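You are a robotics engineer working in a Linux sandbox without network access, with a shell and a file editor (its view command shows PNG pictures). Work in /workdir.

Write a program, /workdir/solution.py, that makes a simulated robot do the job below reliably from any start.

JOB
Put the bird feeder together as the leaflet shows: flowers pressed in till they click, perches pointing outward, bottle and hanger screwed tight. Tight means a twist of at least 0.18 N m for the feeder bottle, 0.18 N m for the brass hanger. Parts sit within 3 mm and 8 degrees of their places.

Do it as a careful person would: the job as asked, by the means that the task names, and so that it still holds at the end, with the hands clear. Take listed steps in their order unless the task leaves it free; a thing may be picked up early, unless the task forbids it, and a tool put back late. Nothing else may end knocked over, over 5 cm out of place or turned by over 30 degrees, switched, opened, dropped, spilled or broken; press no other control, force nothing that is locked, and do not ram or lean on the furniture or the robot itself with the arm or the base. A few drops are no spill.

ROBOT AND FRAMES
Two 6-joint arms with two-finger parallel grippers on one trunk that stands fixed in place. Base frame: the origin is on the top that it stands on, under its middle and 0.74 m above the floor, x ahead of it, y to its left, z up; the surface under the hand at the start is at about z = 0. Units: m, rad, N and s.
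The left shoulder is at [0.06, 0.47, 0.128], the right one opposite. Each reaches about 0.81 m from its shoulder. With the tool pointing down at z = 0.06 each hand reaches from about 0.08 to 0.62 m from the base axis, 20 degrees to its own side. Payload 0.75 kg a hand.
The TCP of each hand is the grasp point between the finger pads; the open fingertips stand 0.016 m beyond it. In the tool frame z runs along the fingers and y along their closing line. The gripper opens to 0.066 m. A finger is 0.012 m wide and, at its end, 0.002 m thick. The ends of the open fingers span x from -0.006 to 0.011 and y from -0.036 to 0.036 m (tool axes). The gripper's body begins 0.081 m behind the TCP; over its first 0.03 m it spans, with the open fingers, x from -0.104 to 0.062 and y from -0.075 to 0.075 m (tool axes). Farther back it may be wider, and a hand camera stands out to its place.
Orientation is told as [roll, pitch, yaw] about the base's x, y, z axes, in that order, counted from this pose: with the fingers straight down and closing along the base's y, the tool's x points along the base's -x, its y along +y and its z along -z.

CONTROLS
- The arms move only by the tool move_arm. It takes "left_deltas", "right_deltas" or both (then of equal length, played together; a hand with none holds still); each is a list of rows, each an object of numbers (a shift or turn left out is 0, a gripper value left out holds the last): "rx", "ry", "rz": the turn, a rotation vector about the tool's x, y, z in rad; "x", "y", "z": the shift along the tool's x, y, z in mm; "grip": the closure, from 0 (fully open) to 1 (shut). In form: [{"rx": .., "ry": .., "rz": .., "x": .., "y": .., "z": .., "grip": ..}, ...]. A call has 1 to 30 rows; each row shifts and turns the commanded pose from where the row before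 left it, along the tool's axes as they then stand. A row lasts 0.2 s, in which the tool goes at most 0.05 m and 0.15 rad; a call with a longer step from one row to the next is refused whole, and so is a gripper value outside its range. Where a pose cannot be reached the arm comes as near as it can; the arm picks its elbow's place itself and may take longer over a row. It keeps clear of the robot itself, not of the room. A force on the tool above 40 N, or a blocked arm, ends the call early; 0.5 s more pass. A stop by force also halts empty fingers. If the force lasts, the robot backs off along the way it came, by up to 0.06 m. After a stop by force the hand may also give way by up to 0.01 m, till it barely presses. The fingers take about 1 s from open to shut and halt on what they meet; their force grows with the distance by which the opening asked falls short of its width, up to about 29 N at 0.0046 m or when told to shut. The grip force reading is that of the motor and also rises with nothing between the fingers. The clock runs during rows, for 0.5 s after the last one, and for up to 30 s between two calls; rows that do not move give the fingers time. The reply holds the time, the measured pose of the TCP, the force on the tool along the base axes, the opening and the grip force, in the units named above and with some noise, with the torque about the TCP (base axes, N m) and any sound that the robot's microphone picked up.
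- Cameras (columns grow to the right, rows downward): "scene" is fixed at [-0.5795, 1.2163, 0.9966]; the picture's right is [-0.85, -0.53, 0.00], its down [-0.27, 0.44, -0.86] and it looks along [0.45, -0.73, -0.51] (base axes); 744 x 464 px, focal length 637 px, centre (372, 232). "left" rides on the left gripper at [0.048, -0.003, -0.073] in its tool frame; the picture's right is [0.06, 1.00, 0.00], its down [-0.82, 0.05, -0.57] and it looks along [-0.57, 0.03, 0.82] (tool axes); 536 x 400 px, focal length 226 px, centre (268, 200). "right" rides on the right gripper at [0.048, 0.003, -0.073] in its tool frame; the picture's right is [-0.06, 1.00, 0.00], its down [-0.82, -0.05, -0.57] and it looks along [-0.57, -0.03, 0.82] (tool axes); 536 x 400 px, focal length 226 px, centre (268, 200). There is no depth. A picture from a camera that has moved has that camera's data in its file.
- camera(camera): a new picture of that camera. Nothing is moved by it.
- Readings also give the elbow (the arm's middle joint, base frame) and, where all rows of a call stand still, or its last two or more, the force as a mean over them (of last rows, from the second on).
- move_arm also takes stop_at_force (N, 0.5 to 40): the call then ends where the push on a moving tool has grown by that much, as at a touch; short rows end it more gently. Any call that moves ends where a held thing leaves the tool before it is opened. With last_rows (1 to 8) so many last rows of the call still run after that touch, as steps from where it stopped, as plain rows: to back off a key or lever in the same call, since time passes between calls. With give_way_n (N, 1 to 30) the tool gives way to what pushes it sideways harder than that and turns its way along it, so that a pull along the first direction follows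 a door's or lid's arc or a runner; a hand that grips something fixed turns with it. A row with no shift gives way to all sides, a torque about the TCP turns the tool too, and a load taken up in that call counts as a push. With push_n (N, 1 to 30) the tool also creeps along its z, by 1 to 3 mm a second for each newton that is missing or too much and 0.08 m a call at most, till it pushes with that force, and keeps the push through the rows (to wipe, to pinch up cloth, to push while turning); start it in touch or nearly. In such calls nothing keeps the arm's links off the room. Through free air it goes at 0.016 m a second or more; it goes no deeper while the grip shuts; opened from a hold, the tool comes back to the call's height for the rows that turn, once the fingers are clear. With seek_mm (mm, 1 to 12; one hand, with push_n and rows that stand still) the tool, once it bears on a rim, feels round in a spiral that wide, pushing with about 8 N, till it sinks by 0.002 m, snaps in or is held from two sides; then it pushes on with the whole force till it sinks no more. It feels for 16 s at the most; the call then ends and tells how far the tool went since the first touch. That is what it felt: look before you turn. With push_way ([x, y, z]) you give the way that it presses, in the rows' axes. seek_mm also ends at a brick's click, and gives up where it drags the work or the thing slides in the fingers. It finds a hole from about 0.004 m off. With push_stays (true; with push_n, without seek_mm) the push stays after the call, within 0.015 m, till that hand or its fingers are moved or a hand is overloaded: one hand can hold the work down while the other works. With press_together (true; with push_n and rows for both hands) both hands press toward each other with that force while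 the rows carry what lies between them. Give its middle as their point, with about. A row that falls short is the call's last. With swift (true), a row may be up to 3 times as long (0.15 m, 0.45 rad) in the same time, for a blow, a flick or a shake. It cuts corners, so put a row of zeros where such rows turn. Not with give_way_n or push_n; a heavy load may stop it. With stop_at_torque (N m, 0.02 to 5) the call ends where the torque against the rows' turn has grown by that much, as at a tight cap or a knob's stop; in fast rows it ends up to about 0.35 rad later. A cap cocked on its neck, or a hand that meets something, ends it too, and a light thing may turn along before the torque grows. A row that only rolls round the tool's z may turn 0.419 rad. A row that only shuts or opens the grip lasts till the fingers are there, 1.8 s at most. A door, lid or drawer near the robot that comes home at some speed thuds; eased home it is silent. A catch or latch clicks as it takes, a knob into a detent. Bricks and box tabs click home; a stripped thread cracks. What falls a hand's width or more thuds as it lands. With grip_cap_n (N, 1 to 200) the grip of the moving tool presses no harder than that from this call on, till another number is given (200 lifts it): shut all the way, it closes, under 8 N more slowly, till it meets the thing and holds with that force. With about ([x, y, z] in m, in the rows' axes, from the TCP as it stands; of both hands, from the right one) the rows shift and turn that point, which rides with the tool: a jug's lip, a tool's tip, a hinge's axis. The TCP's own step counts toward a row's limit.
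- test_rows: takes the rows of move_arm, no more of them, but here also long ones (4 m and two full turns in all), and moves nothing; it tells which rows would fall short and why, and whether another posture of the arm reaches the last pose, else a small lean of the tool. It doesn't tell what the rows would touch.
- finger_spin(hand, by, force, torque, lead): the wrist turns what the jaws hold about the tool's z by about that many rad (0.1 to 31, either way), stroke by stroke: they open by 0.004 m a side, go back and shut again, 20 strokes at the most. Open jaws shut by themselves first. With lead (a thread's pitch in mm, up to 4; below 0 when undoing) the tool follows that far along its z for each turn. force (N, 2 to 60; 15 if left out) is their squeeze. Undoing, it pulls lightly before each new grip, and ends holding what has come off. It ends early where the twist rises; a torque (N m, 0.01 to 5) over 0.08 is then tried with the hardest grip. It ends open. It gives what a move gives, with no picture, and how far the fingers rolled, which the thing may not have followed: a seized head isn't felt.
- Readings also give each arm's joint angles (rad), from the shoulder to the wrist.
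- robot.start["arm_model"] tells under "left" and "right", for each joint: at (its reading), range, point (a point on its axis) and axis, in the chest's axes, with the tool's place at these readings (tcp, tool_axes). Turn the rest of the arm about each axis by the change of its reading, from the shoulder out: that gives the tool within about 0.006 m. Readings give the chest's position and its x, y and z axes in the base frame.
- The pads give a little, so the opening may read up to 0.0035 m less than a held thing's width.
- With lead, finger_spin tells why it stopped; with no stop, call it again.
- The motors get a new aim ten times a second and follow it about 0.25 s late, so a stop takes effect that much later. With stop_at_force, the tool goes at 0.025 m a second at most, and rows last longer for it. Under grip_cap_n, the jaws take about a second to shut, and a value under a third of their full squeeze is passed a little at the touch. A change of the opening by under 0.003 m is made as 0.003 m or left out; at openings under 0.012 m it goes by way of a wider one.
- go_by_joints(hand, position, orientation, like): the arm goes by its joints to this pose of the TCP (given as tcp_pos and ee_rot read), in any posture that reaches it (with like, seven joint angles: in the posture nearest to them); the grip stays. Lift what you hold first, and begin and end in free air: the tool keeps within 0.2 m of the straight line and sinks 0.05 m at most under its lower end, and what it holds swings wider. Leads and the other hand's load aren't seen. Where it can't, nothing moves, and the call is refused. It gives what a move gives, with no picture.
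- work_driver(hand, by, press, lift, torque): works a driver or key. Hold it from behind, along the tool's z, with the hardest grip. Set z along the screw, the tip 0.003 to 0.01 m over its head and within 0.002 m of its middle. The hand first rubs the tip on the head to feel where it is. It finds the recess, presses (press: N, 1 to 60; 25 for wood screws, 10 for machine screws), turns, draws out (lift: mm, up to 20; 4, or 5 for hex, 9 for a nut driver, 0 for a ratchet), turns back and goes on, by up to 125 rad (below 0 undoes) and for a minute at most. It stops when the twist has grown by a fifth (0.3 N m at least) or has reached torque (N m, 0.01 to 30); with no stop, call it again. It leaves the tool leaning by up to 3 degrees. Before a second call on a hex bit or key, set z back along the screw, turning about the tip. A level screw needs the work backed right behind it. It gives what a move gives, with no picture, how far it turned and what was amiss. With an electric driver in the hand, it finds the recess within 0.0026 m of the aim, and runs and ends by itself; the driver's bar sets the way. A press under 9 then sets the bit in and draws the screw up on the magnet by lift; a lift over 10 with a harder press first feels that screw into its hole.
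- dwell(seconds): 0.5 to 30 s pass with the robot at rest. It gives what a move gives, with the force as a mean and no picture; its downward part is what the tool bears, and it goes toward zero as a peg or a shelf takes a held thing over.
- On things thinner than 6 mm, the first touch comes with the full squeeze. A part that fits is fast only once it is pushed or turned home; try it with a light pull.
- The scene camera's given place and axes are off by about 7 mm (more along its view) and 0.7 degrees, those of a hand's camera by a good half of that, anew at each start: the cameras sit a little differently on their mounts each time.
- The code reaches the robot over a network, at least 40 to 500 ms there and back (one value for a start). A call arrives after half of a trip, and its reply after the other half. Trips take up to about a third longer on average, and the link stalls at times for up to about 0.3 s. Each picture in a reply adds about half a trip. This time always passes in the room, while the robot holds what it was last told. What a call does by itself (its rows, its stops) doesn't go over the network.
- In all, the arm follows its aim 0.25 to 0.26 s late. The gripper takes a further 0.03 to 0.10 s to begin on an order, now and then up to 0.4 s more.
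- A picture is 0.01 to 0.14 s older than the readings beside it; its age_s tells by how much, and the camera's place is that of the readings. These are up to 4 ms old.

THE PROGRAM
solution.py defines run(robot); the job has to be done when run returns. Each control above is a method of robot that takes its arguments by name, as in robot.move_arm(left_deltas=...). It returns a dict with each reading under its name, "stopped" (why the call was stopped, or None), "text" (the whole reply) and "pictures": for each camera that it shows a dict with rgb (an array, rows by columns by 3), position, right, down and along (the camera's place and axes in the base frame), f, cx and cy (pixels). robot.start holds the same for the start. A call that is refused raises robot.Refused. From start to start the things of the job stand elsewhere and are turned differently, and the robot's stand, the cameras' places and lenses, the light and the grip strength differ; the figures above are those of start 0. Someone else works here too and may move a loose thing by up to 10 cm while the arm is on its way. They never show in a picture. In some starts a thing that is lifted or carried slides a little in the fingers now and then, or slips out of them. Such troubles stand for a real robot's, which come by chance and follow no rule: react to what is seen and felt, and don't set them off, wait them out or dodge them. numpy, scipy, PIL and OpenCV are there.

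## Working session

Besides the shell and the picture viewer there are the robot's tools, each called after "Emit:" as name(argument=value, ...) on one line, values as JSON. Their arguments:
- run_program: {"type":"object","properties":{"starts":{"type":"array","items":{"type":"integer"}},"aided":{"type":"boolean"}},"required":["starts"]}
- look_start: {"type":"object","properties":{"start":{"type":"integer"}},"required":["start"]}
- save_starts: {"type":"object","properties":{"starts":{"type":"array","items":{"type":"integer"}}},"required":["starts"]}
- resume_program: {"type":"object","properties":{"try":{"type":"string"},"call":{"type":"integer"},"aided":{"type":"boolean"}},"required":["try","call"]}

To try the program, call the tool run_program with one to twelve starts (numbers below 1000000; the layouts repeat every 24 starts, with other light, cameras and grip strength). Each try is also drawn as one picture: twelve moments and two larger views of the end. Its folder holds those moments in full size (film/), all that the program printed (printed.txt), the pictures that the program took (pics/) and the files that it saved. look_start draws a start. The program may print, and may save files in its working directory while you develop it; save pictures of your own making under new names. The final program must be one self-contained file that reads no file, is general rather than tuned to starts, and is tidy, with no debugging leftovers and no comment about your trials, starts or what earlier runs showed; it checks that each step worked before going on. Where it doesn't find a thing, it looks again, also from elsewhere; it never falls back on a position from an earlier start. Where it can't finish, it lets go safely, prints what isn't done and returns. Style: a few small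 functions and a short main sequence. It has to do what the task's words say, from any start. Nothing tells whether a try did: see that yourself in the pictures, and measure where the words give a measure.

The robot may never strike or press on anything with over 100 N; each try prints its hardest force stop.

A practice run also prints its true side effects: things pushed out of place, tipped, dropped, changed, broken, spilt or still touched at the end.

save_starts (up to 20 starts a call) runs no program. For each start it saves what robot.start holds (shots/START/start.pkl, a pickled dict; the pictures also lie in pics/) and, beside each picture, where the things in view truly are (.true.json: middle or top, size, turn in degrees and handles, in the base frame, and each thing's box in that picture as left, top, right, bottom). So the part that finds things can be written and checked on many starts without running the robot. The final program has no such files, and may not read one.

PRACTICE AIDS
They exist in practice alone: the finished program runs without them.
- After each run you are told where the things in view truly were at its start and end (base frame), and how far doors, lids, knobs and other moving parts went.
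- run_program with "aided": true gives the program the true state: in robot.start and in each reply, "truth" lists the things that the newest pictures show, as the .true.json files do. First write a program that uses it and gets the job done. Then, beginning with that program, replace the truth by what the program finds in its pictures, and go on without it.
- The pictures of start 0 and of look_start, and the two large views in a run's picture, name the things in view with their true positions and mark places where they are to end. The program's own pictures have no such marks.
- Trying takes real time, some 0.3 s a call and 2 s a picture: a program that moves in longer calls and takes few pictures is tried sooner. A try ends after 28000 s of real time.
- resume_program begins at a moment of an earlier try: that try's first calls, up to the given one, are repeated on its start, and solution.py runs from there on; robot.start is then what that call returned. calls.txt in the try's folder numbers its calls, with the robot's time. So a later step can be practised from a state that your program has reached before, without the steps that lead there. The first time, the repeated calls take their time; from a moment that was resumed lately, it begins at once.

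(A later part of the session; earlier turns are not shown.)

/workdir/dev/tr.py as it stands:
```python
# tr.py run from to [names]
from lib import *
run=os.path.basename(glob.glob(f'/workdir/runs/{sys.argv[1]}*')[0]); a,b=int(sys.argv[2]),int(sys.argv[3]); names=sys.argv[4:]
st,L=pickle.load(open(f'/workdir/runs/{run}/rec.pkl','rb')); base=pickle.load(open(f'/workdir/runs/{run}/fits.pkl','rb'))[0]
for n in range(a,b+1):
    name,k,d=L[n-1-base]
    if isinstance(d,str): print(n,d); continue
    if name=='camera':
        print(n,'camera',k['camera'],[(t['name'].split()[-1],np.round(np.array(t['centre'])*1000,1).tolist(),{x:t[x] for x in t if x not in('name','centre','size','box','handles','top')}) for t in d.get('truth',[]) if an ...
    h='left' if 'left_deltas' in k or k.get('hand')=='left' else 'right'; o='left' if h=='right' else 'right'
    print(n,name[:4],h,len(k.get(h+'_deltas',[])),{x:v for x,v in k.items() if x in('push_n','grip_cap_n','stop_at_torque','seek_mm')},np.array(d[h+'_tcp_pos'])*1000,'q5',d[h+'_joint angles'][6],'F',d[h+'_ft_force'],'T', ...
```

View /workdir/v.png

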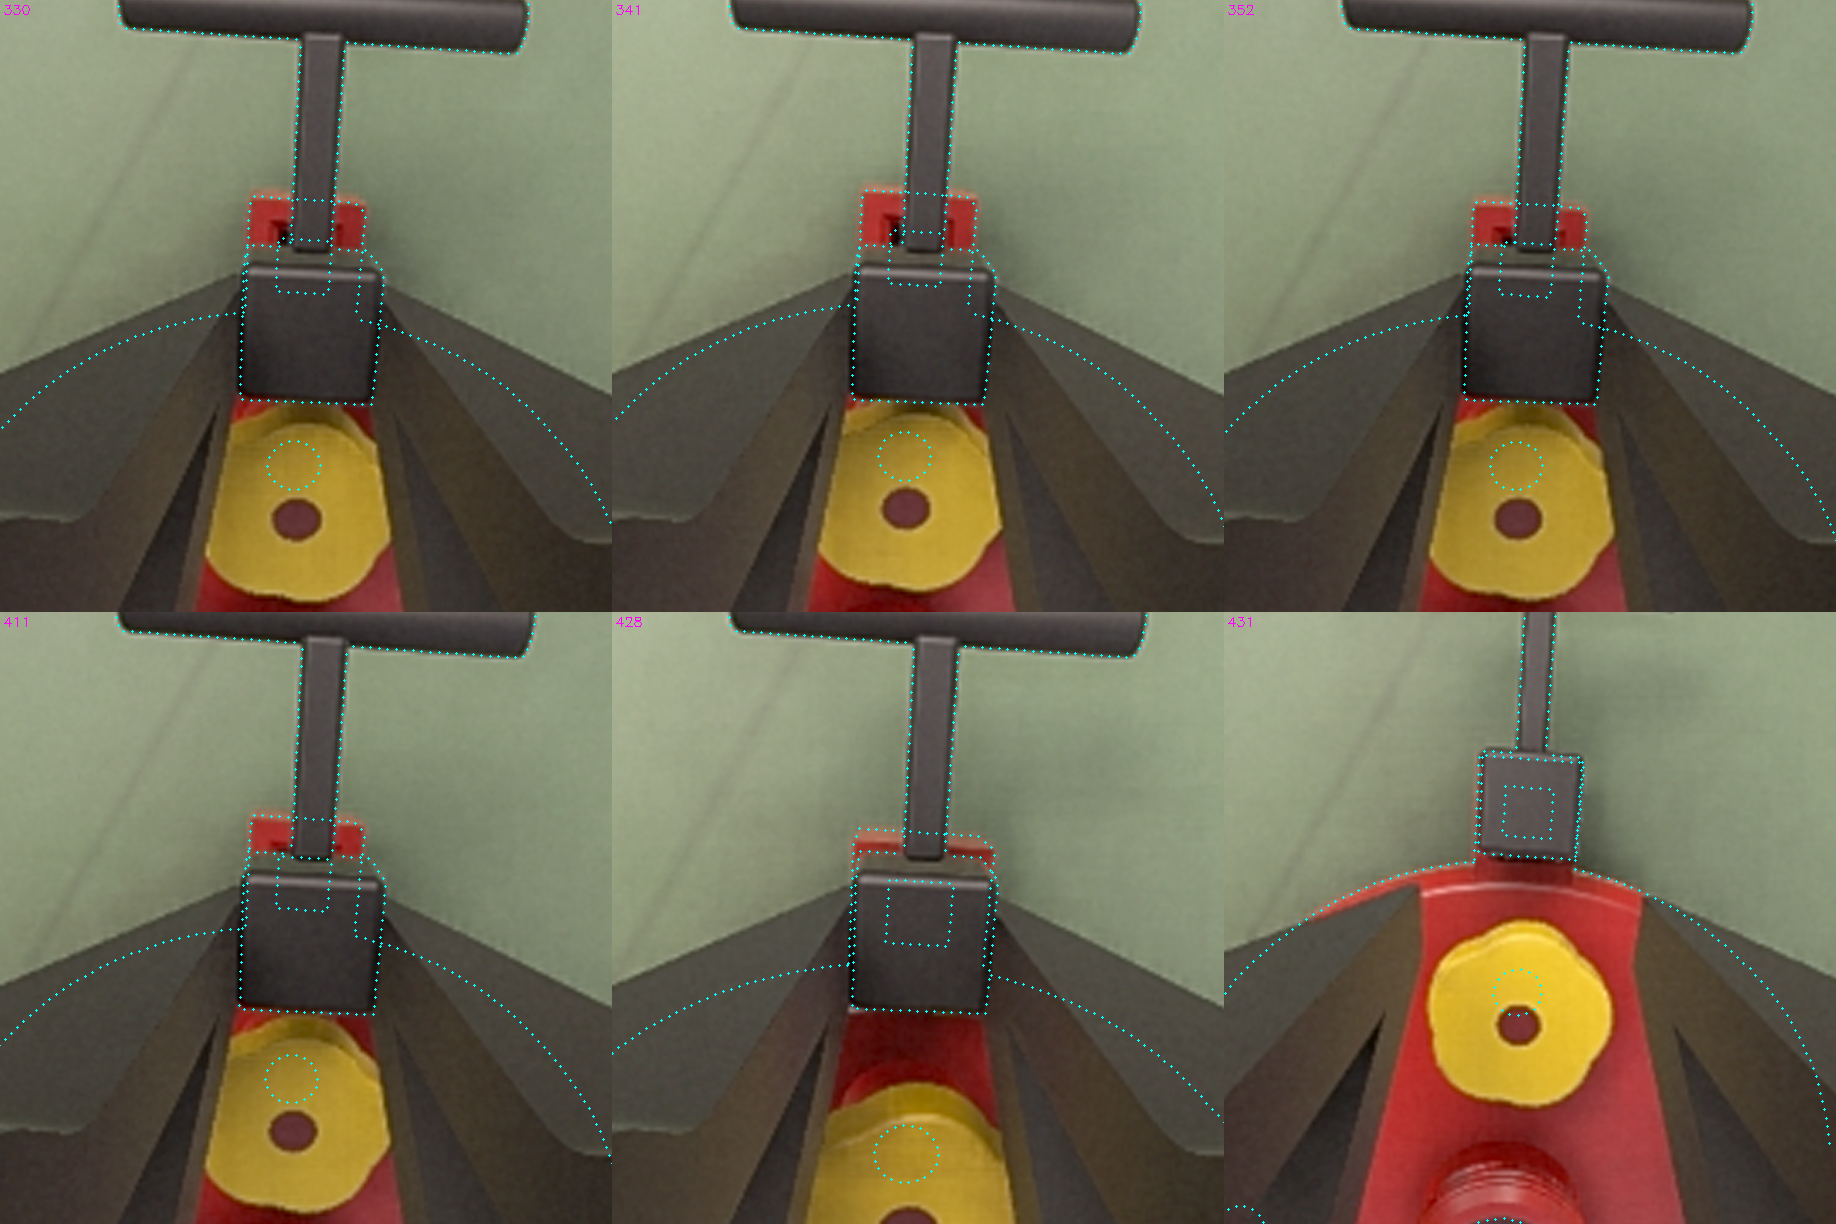

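```bash
cd /workdir/dev; python tr.py 023_start41 620 668 moat | cut -c1-260; python show.py 023_start41 621 624 633 659 662 670 n=3 s=1.15
```

```text
620 move left 16 {} [212.4 439.  103.4] q5 0.199 F [3.9, -1.9, -2.8] T [-0.06, -0.18, 0.01] op 0.0661 | [ 300.2 -470.9  300.5] [-0.5, -0.3, 0.2] 0.0
621 camera left [('moat', [191.0, 432.0, 11.0], {'yaw': -16.0, 'tilt': 0, 'foot_top_z': [0.0, 0.021]})]
622 move left 6 {} [208.7 431.6  60.9] q5 0.056 F [2.0, 1.3, 3.6] T [0.17, 0.32, -0.09] op 0.0661 | [ 300.2 -470.9  300.5] [-0.1, 0.2, -0.5] -0.02
623 camera left [('moat', [191.0, 432.0, 11.0], {'yaw': -16.0, 'tilt': 0, 'foot_top_z': [0.0, 0.021]})]
624 move left 7 {} [201.8 431.6  37.9] q5 0.054 F [-0.9, 0.0, 0.8] T [0.08, 0.02, -0.03] op 0.0661 | [ 300.2 -470.9  300.4] [0.0, 0.4, -0.6] 0.0
625 move left 4 {} [202.1 431.8  37.7] q5 0.051 F [1.3, 0.8, 1.5] T [0.11, 0.19, -0.01] op 0.0661 | [ 300.2 -470.9  300.4] [-0.2, -0.3, 0.3] 0.01
626 move left 7 {} [198.4 432.9  22.7] q5 0.051 F [-4.1, 2.3, 0.7] T [0.12, 0.15, -0.06] op 0.0661 | [ 300.2 -470.9  300.4] [-0.6, 0.6, -0.1] 0.01
627 move left 4 {} [198.4 432.9  22.7] q5 0.051 F [0.9, 0.2, 0.1] T [0.1, 0.13, -0.02] op 0.0661 | [ 300.2 -470.9  300.4] [-1.1, 0.3, 0.2] -0.01
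628 move left 4 {} [198.2 432.9  22.7] q5 0.051 F [4.0, -2.4, 0.7] T [0.09, 0.04, -0.02] op 0.0661 | [ 300.2 -470.9  300.4] [-0.2, 0.0, -0.1] 0.0
629 move left 2 {'grip_cap_n': 15} [198.2 432.9  22.7] q5 0.051 F [0.5, 0.4, -0.5] T [-0.11, -0.32, -0.04] op 0.0522 | [ 300.2 -470.9  300.4] [-0.4, 0.5, 0.2] -0.01
630 move left 7 {} [196.7 432.2  37.7] q5 0.063 F [-3.4, 0.0, -2.8] T [0.03, -0.15, -0.02] op 0.0522 | [ 300.2 -470.9  300.4] [0.5, 0.1, 0.4] 0.03
631 move left 30 {} [264.   64.  221.2] q5 2.386 F [1.8, 0.2, -0.4] T [0.12, 0.14, -0.04] op 0.0522 | [ 300.2 -470.9  300.4] [0.5, 0.0, 0.1] -0.02
632 move left 1 {} [264.1  64.  221.2] q5 2.386 F [1.2, -0.7, 1.5] T [0.18, 0.18, -0.02] op 0.0522 | [ 300.2 -470.9  300.4] [-0.5, 0.9, -0.5] 0.03
633 camera left [('moat', [262.0, 62.0, 210.0], {'yaw': 77.0, 'tilt': 37, 'foot_top_z': [0.185, 0.235]})]
634 move left 17 {} [250.1  29.3 204.5] q5 1.794 F [2.0, 0.2, -1.0] T [0.1, 0.29, -0.31] op 0.0522 | [ 300.2 -470.9  300.4] [-0.3, 0.0, 0.5] -0.03
635 move left 4 {} [250.9  30.5 203. ] q5 1.81 F [1.5, 0.5, -1.5] T [0.17, 0.04, -0.12] op 0.0522 | [ 300.2 -470.9  300.4] [-0.3, 0.2, 0.6] 0.0
636 move left 4 {} [250.5  30.4 203.5] q5 1.81 F [0.4, 0.8, -2.9] T [0.0, 0.15, -0.05] op 0.0522 | [ 300.2 -470.9  300.4] [-1.0, -0.5, -0.6] 0.0
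637 move left 4 {} [249.9  30.8 204.5] q5 1.815 F [2.6, 0.2, 0.2] T [0.2, 0.2, -0.25] op 0.0522 | [ 300.2 -470.9  300.4] [-0.3, 0.3, 0.8] -0.01
638 move left 4 {} [250.3  29.8 204.8] q5 1.806 F [4.7, -2.6, 1.0] T [0.24, 0.2, -0.36] op 0.0522 | [ 300.2 -470.9  300.4] [0.6, -0.3, -0.7] -0.01
639 move left 4 {} [250.4  30.6 205.1] q5 1.808 F [3.7, -1.6, 0.1] T [0.2, 0.2, -0.21] op 0.0522 | [ 300.2 -470.9  300.4] [-0.2, -0.1, -0.1] 0.02
640 move left 4 {} [250.4  30.5 205.2] q5 1.812 F [-0.5, 2.0, -2.9] T [-0.1, -0.16, 0.25] op 0.0522 | [ 300.2 -470.9  300.4] [-0.6, -1.0, 0.3] 0.0
641 move left 4 {} [250.   30.6 205.4] q5 1.812 F [5.5, -3.7, 1.3] T [0.28, 0.21, -0.3] op 0.0522 | [ 300.2 -470.9  300.4] [-1.0, 0.2, -0.9] 0.05
642 move left 4 {} [249.4  30.8 205.6] q5 1.81 F [2.8, 1.5, -0.7] T [0.3, 0.19, -0.29] op 0.0522 | [ 300.2 -470.9  300.4] [-0.2, 1.3, -0.3] 0.04
643 move left 2 {} [250.5  30.5 203.7] q5 1.806 F [2.4, -0.9, 5.7] T [0.27, 0.15, -0.34] op 0.0522 | [ 300.2 -470.9  300.4] [-1.3, -0.2, 0.2] 0.0
644 move left 2 {} [250.8  30.4 202.3] q5 1.799 F [2.5, 0.4, 7.2] T [0.27, 0.18, -0.33] op 0.0522 | [ 300.2 -470.9  300.4] [-0.1, 0.1, 0.0] 0.03
645 move left 2 {} [250.9  30.4 201.1] q5 1.794 F [1.9, 0.8, 6.3] T [0.25, 0.19, -0.35] op 0.0522 | [ 300.2 -470.9  300.4] [0.0, 0.2, -0.3] 0.01
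646 move left 2 {} [251.   30.3 199.1] q5 1.787 F [1.7, 1.3, 7.0] T [0.23, 0.17, -0.32] op 0.0522 | [ 300.2 -470.9  300.4] [-0.3, -0.5, -0.4] 0.05
647 move left 2 {} [251.   30.2 197.2] q5 1.78 F [1.5, 1.2, 7.7] T [0.27, 0.21, -0.32] op 0.0522 | [ 300.2 -470.9  300.4] [-0.3, 0.4, 0.4] 0.01
648 move left 2 {} [251.1  30.2 195.3] q5 1.773 F [1.4, 1.0, 6.2] T [0.26, 0.2, -0.34] op 0.0522 | [ 300.2 -470.9  300.4] [-0.4, 0.6, 0.5] 0.02
649 move left 2 {} [251.3  30.1 193.2] q5 1.768 F [1.2, 1.6, 7.6] T [0.23, 0.2, -0.38] op 0.0522 | [ 300.2 -470.9  300.4] [-0.3, 0.8, 0.3] 0.0
650 move left 2 {} [251.2  29.9 191.3] q5 1.761 F [1.6, 1.1, 7.2] T [0.26, 0.2, -0.38] op 0.0522 | [ 300.2 -470.9  300.4] [-0.8, -0.4, -0.2] -0.01
651 move left 2 {} [250.6  30.6 188.5] q5 1.752 F [1.1, 2.0, 6.1] T [0.26, 0.21, -0.38] op 0.0522 | [ 300.2 -470.9  300.4] [1.5, -0.1, 0.1] -0.01
652 move left 2 {} [250.7  30.6 187.5] q5 1.747 F [1.3, 0.9, 7.6] T [0.22, 0.21, -0.34] op 0.0522 | [ 300.2 -470.9  300.4] [-1.1, -0.4, 0.2] 0.0
653 move left 2 {} [250.8  30.5 185.4] q5 1.74 F [1.9, 0.7, 7.1] T [0.22, 0.21, -0.3] op 0.0522 | [ 300.2 -470.9  300.4] [0.7, -0.1, 0.3] -0.01
654 move left 2 {} [250.7  30.6 183.4] q5 1.733 F [1.0, 0.7, 7.1] T [0.23, 0.21, -0.34] op 0.0522 | [ 300.2 -470.9  300.4] [-0.2, 0.0, -0.3] 0.02
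655 move left 2 {} [251.   30.3 181.5] q5 1.726 F [1.6, 0.5, 7.8] T [0.23, 0.22, -0.34] op 0.0522 | [ 300.2 -470.9  300.4] [0.4, -0.8, -0.3] 0.02
656 move left 2 {} [250.9  29.8 181.2] q5 1.719 F [3.0, -1.3, 8.0] T [0.13, 0.25, -0.31] op 0.0522 | [ 300.2 -470.9  300.4] [-0.4, -0.7, 0.5] -0.01
657 move left 2 {} [251.1  29.2 180.8] q5 1.712 F [-1.4, 4.9, 7.3] T [-0.22, 0.12, 0.1] op 0.0522 | [ 300.2 -470.9  300.4] [0.0, -0.8, -0.1] -0.01
658 move left 2 {} [251.7  29.1 181.1] q5 1.707 F [1.0, -0.6, 0.0] T [0.14, -0.02, -0.13] op 0.0522 | [ 300.2 -470.9  300.4] [0.5, -0.1, 0.2] 0.03
659 camera left [('moat', [254.0, 18.0, 180.0], {'yaw': 77.0, 'tilt': 1, 'foot_top_z': [0.169, 0.192]})]
660 move left 30 {} [202.1 431.9 136.7] q5 0.033 F [-0.3, -2.0, 6.6] T [0.09, 0.34, 0.03] op 0.0522 | [ 300.2 -470.9  300.5] [0.2, -0.4, 0.3] -0.03
661 move left 7 {} [203.1 433.1  40.2] q5 0.024 F [-2.4, 1.0, 2.2] T [0.11, 0.15, -0.03] op 0.0522 | [ 300.2 -470.9  300.4] [0.4, 0.6, -0.3] -0.01
662 camera left [('moat', [184.0, 432.0, 32.0], {'yaw': -17.0, 'tilt': 70, 'foot_top_z': [0.002, 0.061]})]
663 move left 15 {} [208.6 430.3  40.4] q5 0.016 F [4.8, -2.2, 3.1] T [-0.24, -0.94, -0.09] op 0.0522 | [ 300.2 -470.9  300.4] [-0.9, -0.9, 0.4] 0.01
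664 move left 15 {} [216.1 428.4  43.6] q5 0.007 F [5.6, -2.4, 5.5] T [-0.25, -1.01, -0.14] op 0.0522 | [ 300.2 -470.9  300.4] [-0.1, 0.4, -0.3] 0.04
665 move left 2 {'grip_cap_n': 200} [216.  428.4  43.5] q5 0.007 F [5.9, -2.3, 4.0] T [-0.08, -0.54, -0.08] op 0.064 | [ 300.2 -470.9  300.4] [0.5, 0.5, -0.8] -0.01
666 move left 7 {} [251.8 418.6  64.6] q5 0.007 F [1.6, 0.4, -2.2] T [0.01, -0.1, -0.05] op 0.064 | [ 300.2 -470.9  300.4] [-0.2, 1.5, -0.3] 0.0
667 go_b left 0 {} [252.2 418.3  72.7] q5 0.007 F [-1.5, -0.1, -10.7] T [-0.17, -0.42, 0.02] op 0.064 | [ 300.2 -470.9  300.4] [0.0, -0.1, 0.7] -0.01
668 move left 15 {} [301.6 474.2 298.2] q5 0.023 F [4.8, -0.7, 3.1] T [0.11, 0.13, 0.06] op 0.064 | [ 300.2 -470.9  300.4] [-0.5, 0.0, 0.1] -0.03
```

View /workdir/v.png

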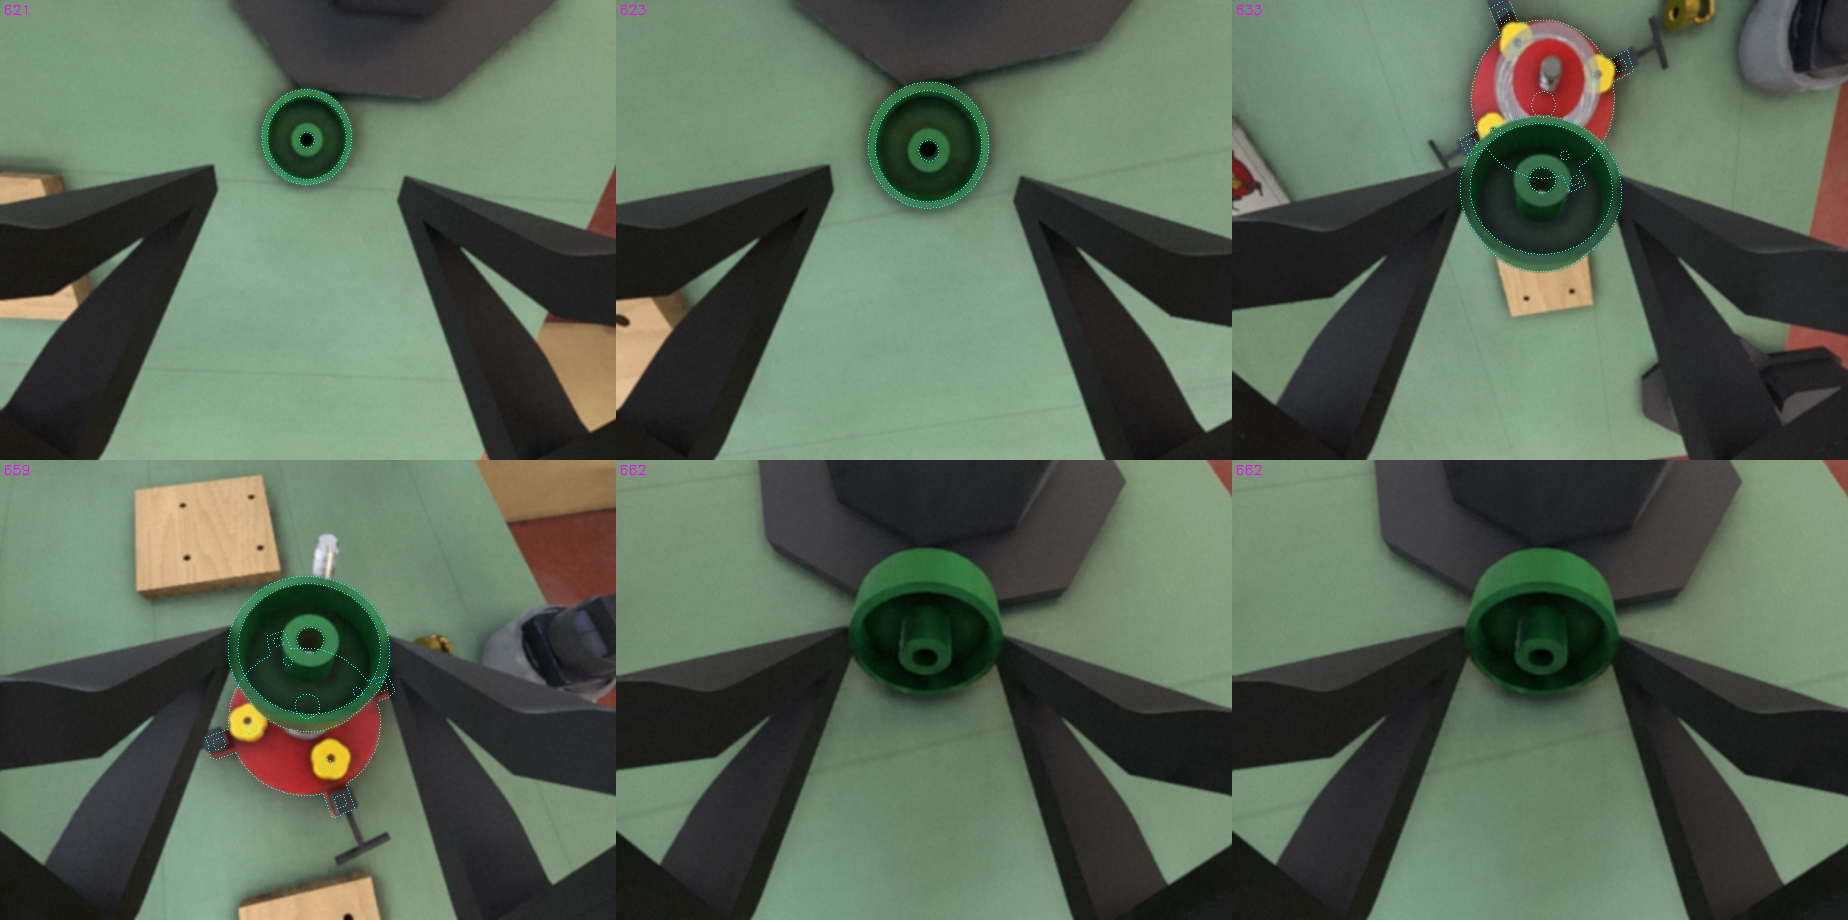

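```bash
cd /workdir; cat src/a_geom.py src/b_arm.py
```

```text
"""Put the bird feeder together with two arms, guided by their hand cameras.

Poses are 4x4 matrices in the base frame; shapes are lists of convex point sets.
"""
import copy
import functools
import itertools

import cv2
import numpy as np
from scipy.optimize import least_squares
from scipy.spatial import ConvexHull
from scipy.spatial.transform import Rotation

MM = 0.001
DEG = np.pi / 180
X, Y, Z = np.eye(3)
inv = np.linalg.inv
norm = np.linalg.norm


class Trouble(Exception):
    """A step could not be done."""


class Setback(Trouble):
    """One try at a step failed; it may be tried again."""


class Blocked(Setback):
    """A part cannot be gripped or brought to its goal as things lie."""


# ---------------------------------------------------------------- geometry

def pose(shift=(0, 0, 0), turn=(0, 0, 0)):
    """Pose, or stack of poses, from shifts and rotation vectors."""
    shift, turn = np.broadcast_arrays(np.asarray(shift, float), np.asarray(turn, float))
    T = np.zeros(shift.shape[:-1] + (4, 4))
    R = Rotation.from_rotvec(turn.reshape(-1, 3).copy()).as_matrix()
    T[..., :3, :3], T[..., :3, 3], T[..., 3, 3] = R.reshape(T[..., :3, :3].shape), shift, 1
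    return T


def turned(axis, angle):
    return pose(turn=np.multiply.outer(angle, axis))


def raised(T, height):
    return pose(height * Z) @ T


def rotvec(T):
    return Rotation.from_matrix(T[..., :3, :3]).as_rotvec()


def apply(T, points):
    return points @ np.swapaxes(T[..., :3, :3], -1, -2) + (
        T[..., None, :3, 3] if np.ndim(points) > 1 else T[..., :3, 3])


def tilt(T):
    return np.arccos(np.clip(T[..., 2, 2], -1, 1))


def ramp(x, zero, one):
    return np.clip((x - zero) / (one - zero), 0, 1)


def around(n):
    return np.arange(n) * 2 * np.pi / n


def lathe(*profile, n=24):
    """Solid of revolution through (radius, height) pairs in mm."""
    a, grow = around(n), 1 + (np.pi / n) ** 2 / 3
    return MM * np.vstack([np.c_[grow * r * np.cos(a), grow * r * np.sin(a), np.full(n, z)]
                           for r, z in profile])


def ring(*profile, n=24):
    rims = lathe(*profile, n=n).reshape(-1, n, 3)
    return [rims[:, [i - 1, i]].reshape(-1, 3) for i in range(n)]


def box(xs, ys, zs):
    """Box between limits in mm."""
    return MM * np.array([(x, y, z) for x in xs for y in ys for z in zs], float)


def skin(pieces, spacing):
    """Points spread over the surface of a shape."""
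    points = []
    for piece in pieces:
        for corners in piece[ConvexHull(piece).simplices]:
            n = int(norm(corners - np.roll(corners, 1, 0), axis=1).max() / spacing * 2) + 1
            mix = [(i, j, n - i - j) for i in range(n + 1) for j in range(n + 1 - i)]
            points.append(np.array(mix) / n @ corners)
    points = np.vstack(pieces + points)
    return points[np.unique(np.round(points / spacing), axis=0, return_index=True)[1]]


# ---------------------------------------------------------------- arms

DOWN = turned(Y, np.pi)                 # the tool's axes at roll = pitch = yaw = 0
UPPER_ARM = np.array([0.05955, 0, 0.3])
FOREARM, HAND = 0.3, 0.1998
LOWEST = np.array([-2.9, -1.7, 0.1, -2.6, 0.25, -2.9])
HIGHEST = np.array([2.9, 1.15, 2.9, 2.6, 2.1, 2.9])
STRETCH = 0.598                         # farthest the wrist is sent from the shoulder
SLIP = np.array([2, 3, 4, 5, 5, 5]) * 0.001     # the least that each joint moves by
STIFFNESS = np.array([150, 275, 240, 50, 50, 15])   # of the joints, in N m per rad
WIDEST = 0.066


def finger(side, opening):
    """One finger in the tool's axes: its blade and its root."""
    blade = MM * np.array([(-2, 0, 16.4), (9, 0, 16.4), (-2, 2, 16.4), (9, 2, 16.4),
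                           (19, 5, -38), (19, 26, -38), (-21, 5, -38), (-21, 26, -38)])
    root = box((-26, 26), (6, 34), (-60, -38))
    return [(piece + Y * opening / 2) * (1, side, 1) for piece in (blade, root)]


def chain(q):
    """Poses of the elbow, the wrist and the TCP from the shoulder, for joint angles q."""
    q = np.moveaxis(q, -1, 0)
    elbow = (turned(Z, q[0]) @ turned(Y, q[1]) @ pose(UPPER_ARM) @ turned(Y, q[2] - np.pi / 2))
    wrist = elbow @ pose(FOREARM * X) @ turned(X, q[3]) @ turned(Y, q[4])
    return elbow, wrist, wrist @ turned(X, q[5]) @ pose(HAND * X, np.pi / 2 * Y)


def lag(q, way):
    """How far the soft joints rest from their aim after moving the given way."""
    elbow, wrist, tool = chain(q)
    lever = [(T[..., :2, 3] * np.stack([np.cos(q[..., 0]), np.sin(q[..., 0])], -1)).sum(-1)
             for T in (elbow, wrist, tool)]
    load = 7.0 * lever[0] + 6.4 * lever[1] + 3.2 * lever[2]
    sag, band = np.zeros(q.shape), np.zeros(q.shape) + (3, 7.5, 7, 3.5, 4, 3.5)
    sag[..., 1], sag[..., 2] = 3.9 + 2.95 * load, 8
    band[..., 1] += 1.95 * np.abs(load)
    return 0.001 * (sag - way * band)


class Arm:
    """One arm. Its readings are off by constant joint offsets, which calibrate() finds."""

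    def __init__(self, robot, name):
        self.robot, self.name = robot, name
        side = 1 if name == "right" else -1
        self.signs = np.array([side, 1, 1, side, 1, side])
        self.base = pose((0.06, -0.47 * side, 0.128))
        self.home = pose((0.3, -0.47 * side, 0.3)) @ DOWN
        self.offset = np.zeros(6)
        self.trim = np.zeros(6)         # learnt part of each joint's lag
        self.held, self.heard = None, ""
        self.other = None
        self.balance = np.float32(1)    # colour balance of its camera
        self.read(robot.start)
        self.aim, self.aim_known = self.reading, False
        self.given_mount = inv(self.tool) @ camera_pose(robot.start["pictures"][name])
        self.mount = self.given_mount

    def forward(self, q):
        return self.base @ chain(q)[2]

    def inverse(self, T):
        """Joint angles for tool poses, and how far within the arm's limits they lie."""
        wrist = T[..., :3, 3] - HAND * T[..., :3, 2] - self.base[:3, 3]
        span, upper = norm(wrist, axis=-1), norm(UPPER_ARM)
        kink = np.arctan2(UPPER_ARM[0], UPPER_ARM[2])
        d = np.clip(span, 0.05, STRETCH + 0.006)
        q0 = np.arctan2(wrist[..., 1], wrist[..., 0])
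        q1 = (np.arccos(wrist[..., 2] / span) - kink
              - np.arccos((upper ** 2 + d ** 2 - FOREARM ** 2) / (2 * upper * d)))
        q2 = kink + np.arccos((d ** 2 - upper ** 2 - FOREARM ** 2) / (2 * upper * FOREARM))
        M = turned(Y, np.pi / 2 - q1 - q2) @ turned(Z, -q0) @ T @ turned(Y, -np.pi / 2)
        q = np.stack([q0, q1, q2, np.arctan2(M[..., 1, 0], -M[..., 2, 0]),
                      np.arccos(np.clip(M[..., 0, 0], -1, 1)),
                      np.arctan2(M[..., 0, 1], M[..., 0, 2])], -1)
        room = np.minimum(q - self.offset - LOWEST, HIGHEST + self.offset - q).min(-1)
        return q, np.minimum(room, 10 * np.minimum(STRETCH - span, span - 0.17))

    def joints_read(self, T):
        return self.inverse(T)[0]

    def read(self, reply):
        turn = Rotation.from_euler("xyz", reply[self.name + "_ee_rot"]).as_rotvec()
        self.reading = self.joints_read(pose(reply[self.name + "_tcp_pos"], turn) @ DOWN)
        self.opening = reply[self.name + "_opening"]
        self.reply = reply

    @property
    def q(self):
        return self.reading + self.offset

    @property
    def tool(self):
        return self.forward(self.q)

    def rows(self, rows, **options):
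        """Play rows; False if they ended early, after which neither arm's aim is known."""
        reply = self.robot.move_arm(**{self.name + "_deltas": rows}, **options)
        self.heard += reply.get("heard") or ""
        ended = reply["stopped"] or "out of reach" in reply["text"]
        for arm in (self, self.other):
            arm.read(reply)
            if ended:
                arm.aim, arm.aim_known = arm.reading, False
        if self.held and self.opening < self.held.width - 3.5 * MM:
            part = self.held.part
            part.T, part.support = part.kind.grounded(self.tool @ self.held.T), 0
            self.held = None
            raise Setback(f"the {part.kind.name} slipped out of the fingers")
        return not ended

    @property
    def twist(self):
        """The torque against a forward roll of the tool."""
        return -self.forward(self.reading)[:3, 2] @ self.reply[self.name + "_torque"]

    def roll(self, angle):
        """Turn the last joint to an angle."""
        n = int(abs(angle - self.aim[5]) / 0.41) + 1
        rows = [{"rz": float(angle - self.aim[5]) / n}] * n
        self.aim = np.r_[self.aim[:5], angle]
        self.rows(rows)

    def grip(self, opening, force=200):
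        if abs(opening - self.opening) > 1.5 * MM:
            closure = float(np.clip(1 - opening / WIDEST, 0, 1))
            self.rows([{"grip": closure}, {}], grip_cap_n=force)

    def play(self, aims):
        """Command a series of joint readings; False if the move was stopped."""
        rows = []
        for aim in np.clip(aims, LOWEST - 0.03, HIGHEST + 0.03):
            for n in itertools.count(2):
                poses = self.forward(np.linspace(self.aim, aim, n))
                steps = inv(poses[:-1]) @ poses[1:]
                shifts, turns = steps[:, :3, 3] / MM, rotvec(steps)
                if norm(shifts, axis=1).max() < 48 and norm(turns, axis=1).max() < 0.145:
                    break
            rows += [dict(zip(("x", "y", "z", "rx", "ry", "rz"), values))
                     for values in np.c_[shifts, turns].tolist()]
            self.aim = aim
        rows.append({})
        return all(self.rows(rows[i:i + 30]) for i in range(0, len(rows), 30))

    def aims(self, path, boost=0.0):
        """What to command for a series of true joint angles: each joint is led by its lag."""
        way = np.clip(np.diff(path, axis=0, prepend=[self.q]) / 0.0004, -1, 1)
        return path - self.offset - lag(path, way) - self.trim + way * boost

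    def follow(self, path, boost=0.0):
        """Move through true joint angles and come to rest."""
        aims = self.aims(np.vstack([path, path[-1]]), boost)
        return self.play(np.insert(aims, -1, aims[-2], 0))

    def glide(self, goal, step=0.012):
        """Move the tool straight to a pose, by steps of the given length."""
        start = self.tool
        move = inv(start) @ goal
        n = int(max(norm(move[:3, 3]), 0.2 * norm(rotvec(move))) / step) + 1
        t = np.arange(1, n + 1)[:, None] / n
        return self.follow(self.inverse(start @ pose(t * move[:3, 3], t * rotvec(move)))[0])

    def sink(self, depth):
        """Go down step by step, till something holds the hand up; gives how much is left to go."""
        start, left = self.tool, []
        path = self.inverse(pose(-np.outer(np.arange(0.002, depth + 0.007, 0.002), Z)) @ start)[0]
        for aim in self.aims(path):
            free = self.play([aim])
            left.append(depth + (self.tool - start)[2, 3])
            if not free or left[-1] < 1 * MM or (len(left) > 2 and left[-3] - left[-1] < 1 * MM):
                break
        return left[-1]

    def bear(self, force):
        """Bear straight down on what the hand touches; 0 takes the strain out of the joints."""
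        aim = self.aims((self.q - force * self.jacobian()[2] / STIFFNESS)[None])[0]
        if self.aim_known:
            self.play(np.linspace(self.aim, np.r_[aim[:5], self.aim[5]], 2 + int(force / 7))[1:])

    def miss(self, goal):
        move = inv(self.tool) @ goal
        return max(norm(move[:3, 3]), 0.04 * norm(rotvec(move)))

    def jacobian(self):
        """Shift and turn of the tool, in the base's axes, for a small move of each joint."""
        tool, moved = self.tool, self.forward(self.q + 1e-4 * np.eye(6))
        return np.c_[(moved - tool)[:, :3, 3], rotvec(moved @ inv(tool))].T / 1e-4

    def settle(self, goal, aside=1.2 * MM, above=1.5 * MM, tries=8):
        """Nudge the tool onto a pose. The joints slip in jumps, so as few as possible move."""
        scale = 1 / np.array([aside, aside, above, 0.02, 0.02, 0.02])
        boost = np.zeros(6)
        for _ in range(tries):
            q, tool = self.q, self.tool
            error = scale * np.r_[(goal - tool)[:3, 3], rotvec(goal @ inv(tool))]
            if max(norm(error[:2]), *np.abs(error[2:])) < 1:
                return True
            J, choices = scale[:, None] * self.jacobian(), []
            for used in list(itertools.product((0, 1), repeat=6))[1:]:
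                step = np.linalg.lstsq(J * used, error, rcond=None)[0] * used
                step = np.sign(step) * np.maximum(np.abs(step), SLIP)
                choices.append((norm(error - J @ step) ** 2 + norm(J * used * SLIP * 0.7) ** 2, step))
            step = min(choices, key=lambda choice: choice[0])[1]
            if not self.follow(q + step[None], boost):
                break
            stuck = np.abs(self.q - q) < 0.3 * np.abs(step)
            boost = np.where(stuck, boost + 0.002, 0)
            self.trim += 0.25 * np.clip(self.q - q - step, -0.01, 0.01) * ~stuck
        return False

    def jump(self, q):
        """Go by the joints, which also makes the commanded pose known."""
        aim = q - self.offset - lag(q, np.clip((q - self.q) / 0.01, -1, 1))
        T = self.forward(aim)
        angles = Rotation.from_matrix((T @ DOWN)[:3, :3]).as_euler("xyz")
        try:
            self.read(self.robot.go_by_joints(
                hand=self.name, position=T[:3, 3].tolist(), orientation=angles.tolist(),
                like=np.insert(aim * self.signs, 2, 0).tolist()))
        except self.robot.Refused:
            self.follow(q[None])
            return
        self.aim_known = not self.reply["stopped"]
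        self.aim = aim if self.aim_known else self.reading

    def picture(self):
        return Picture(self, self.robot.camera(camera=self.name)["pictures"][self.name])
```

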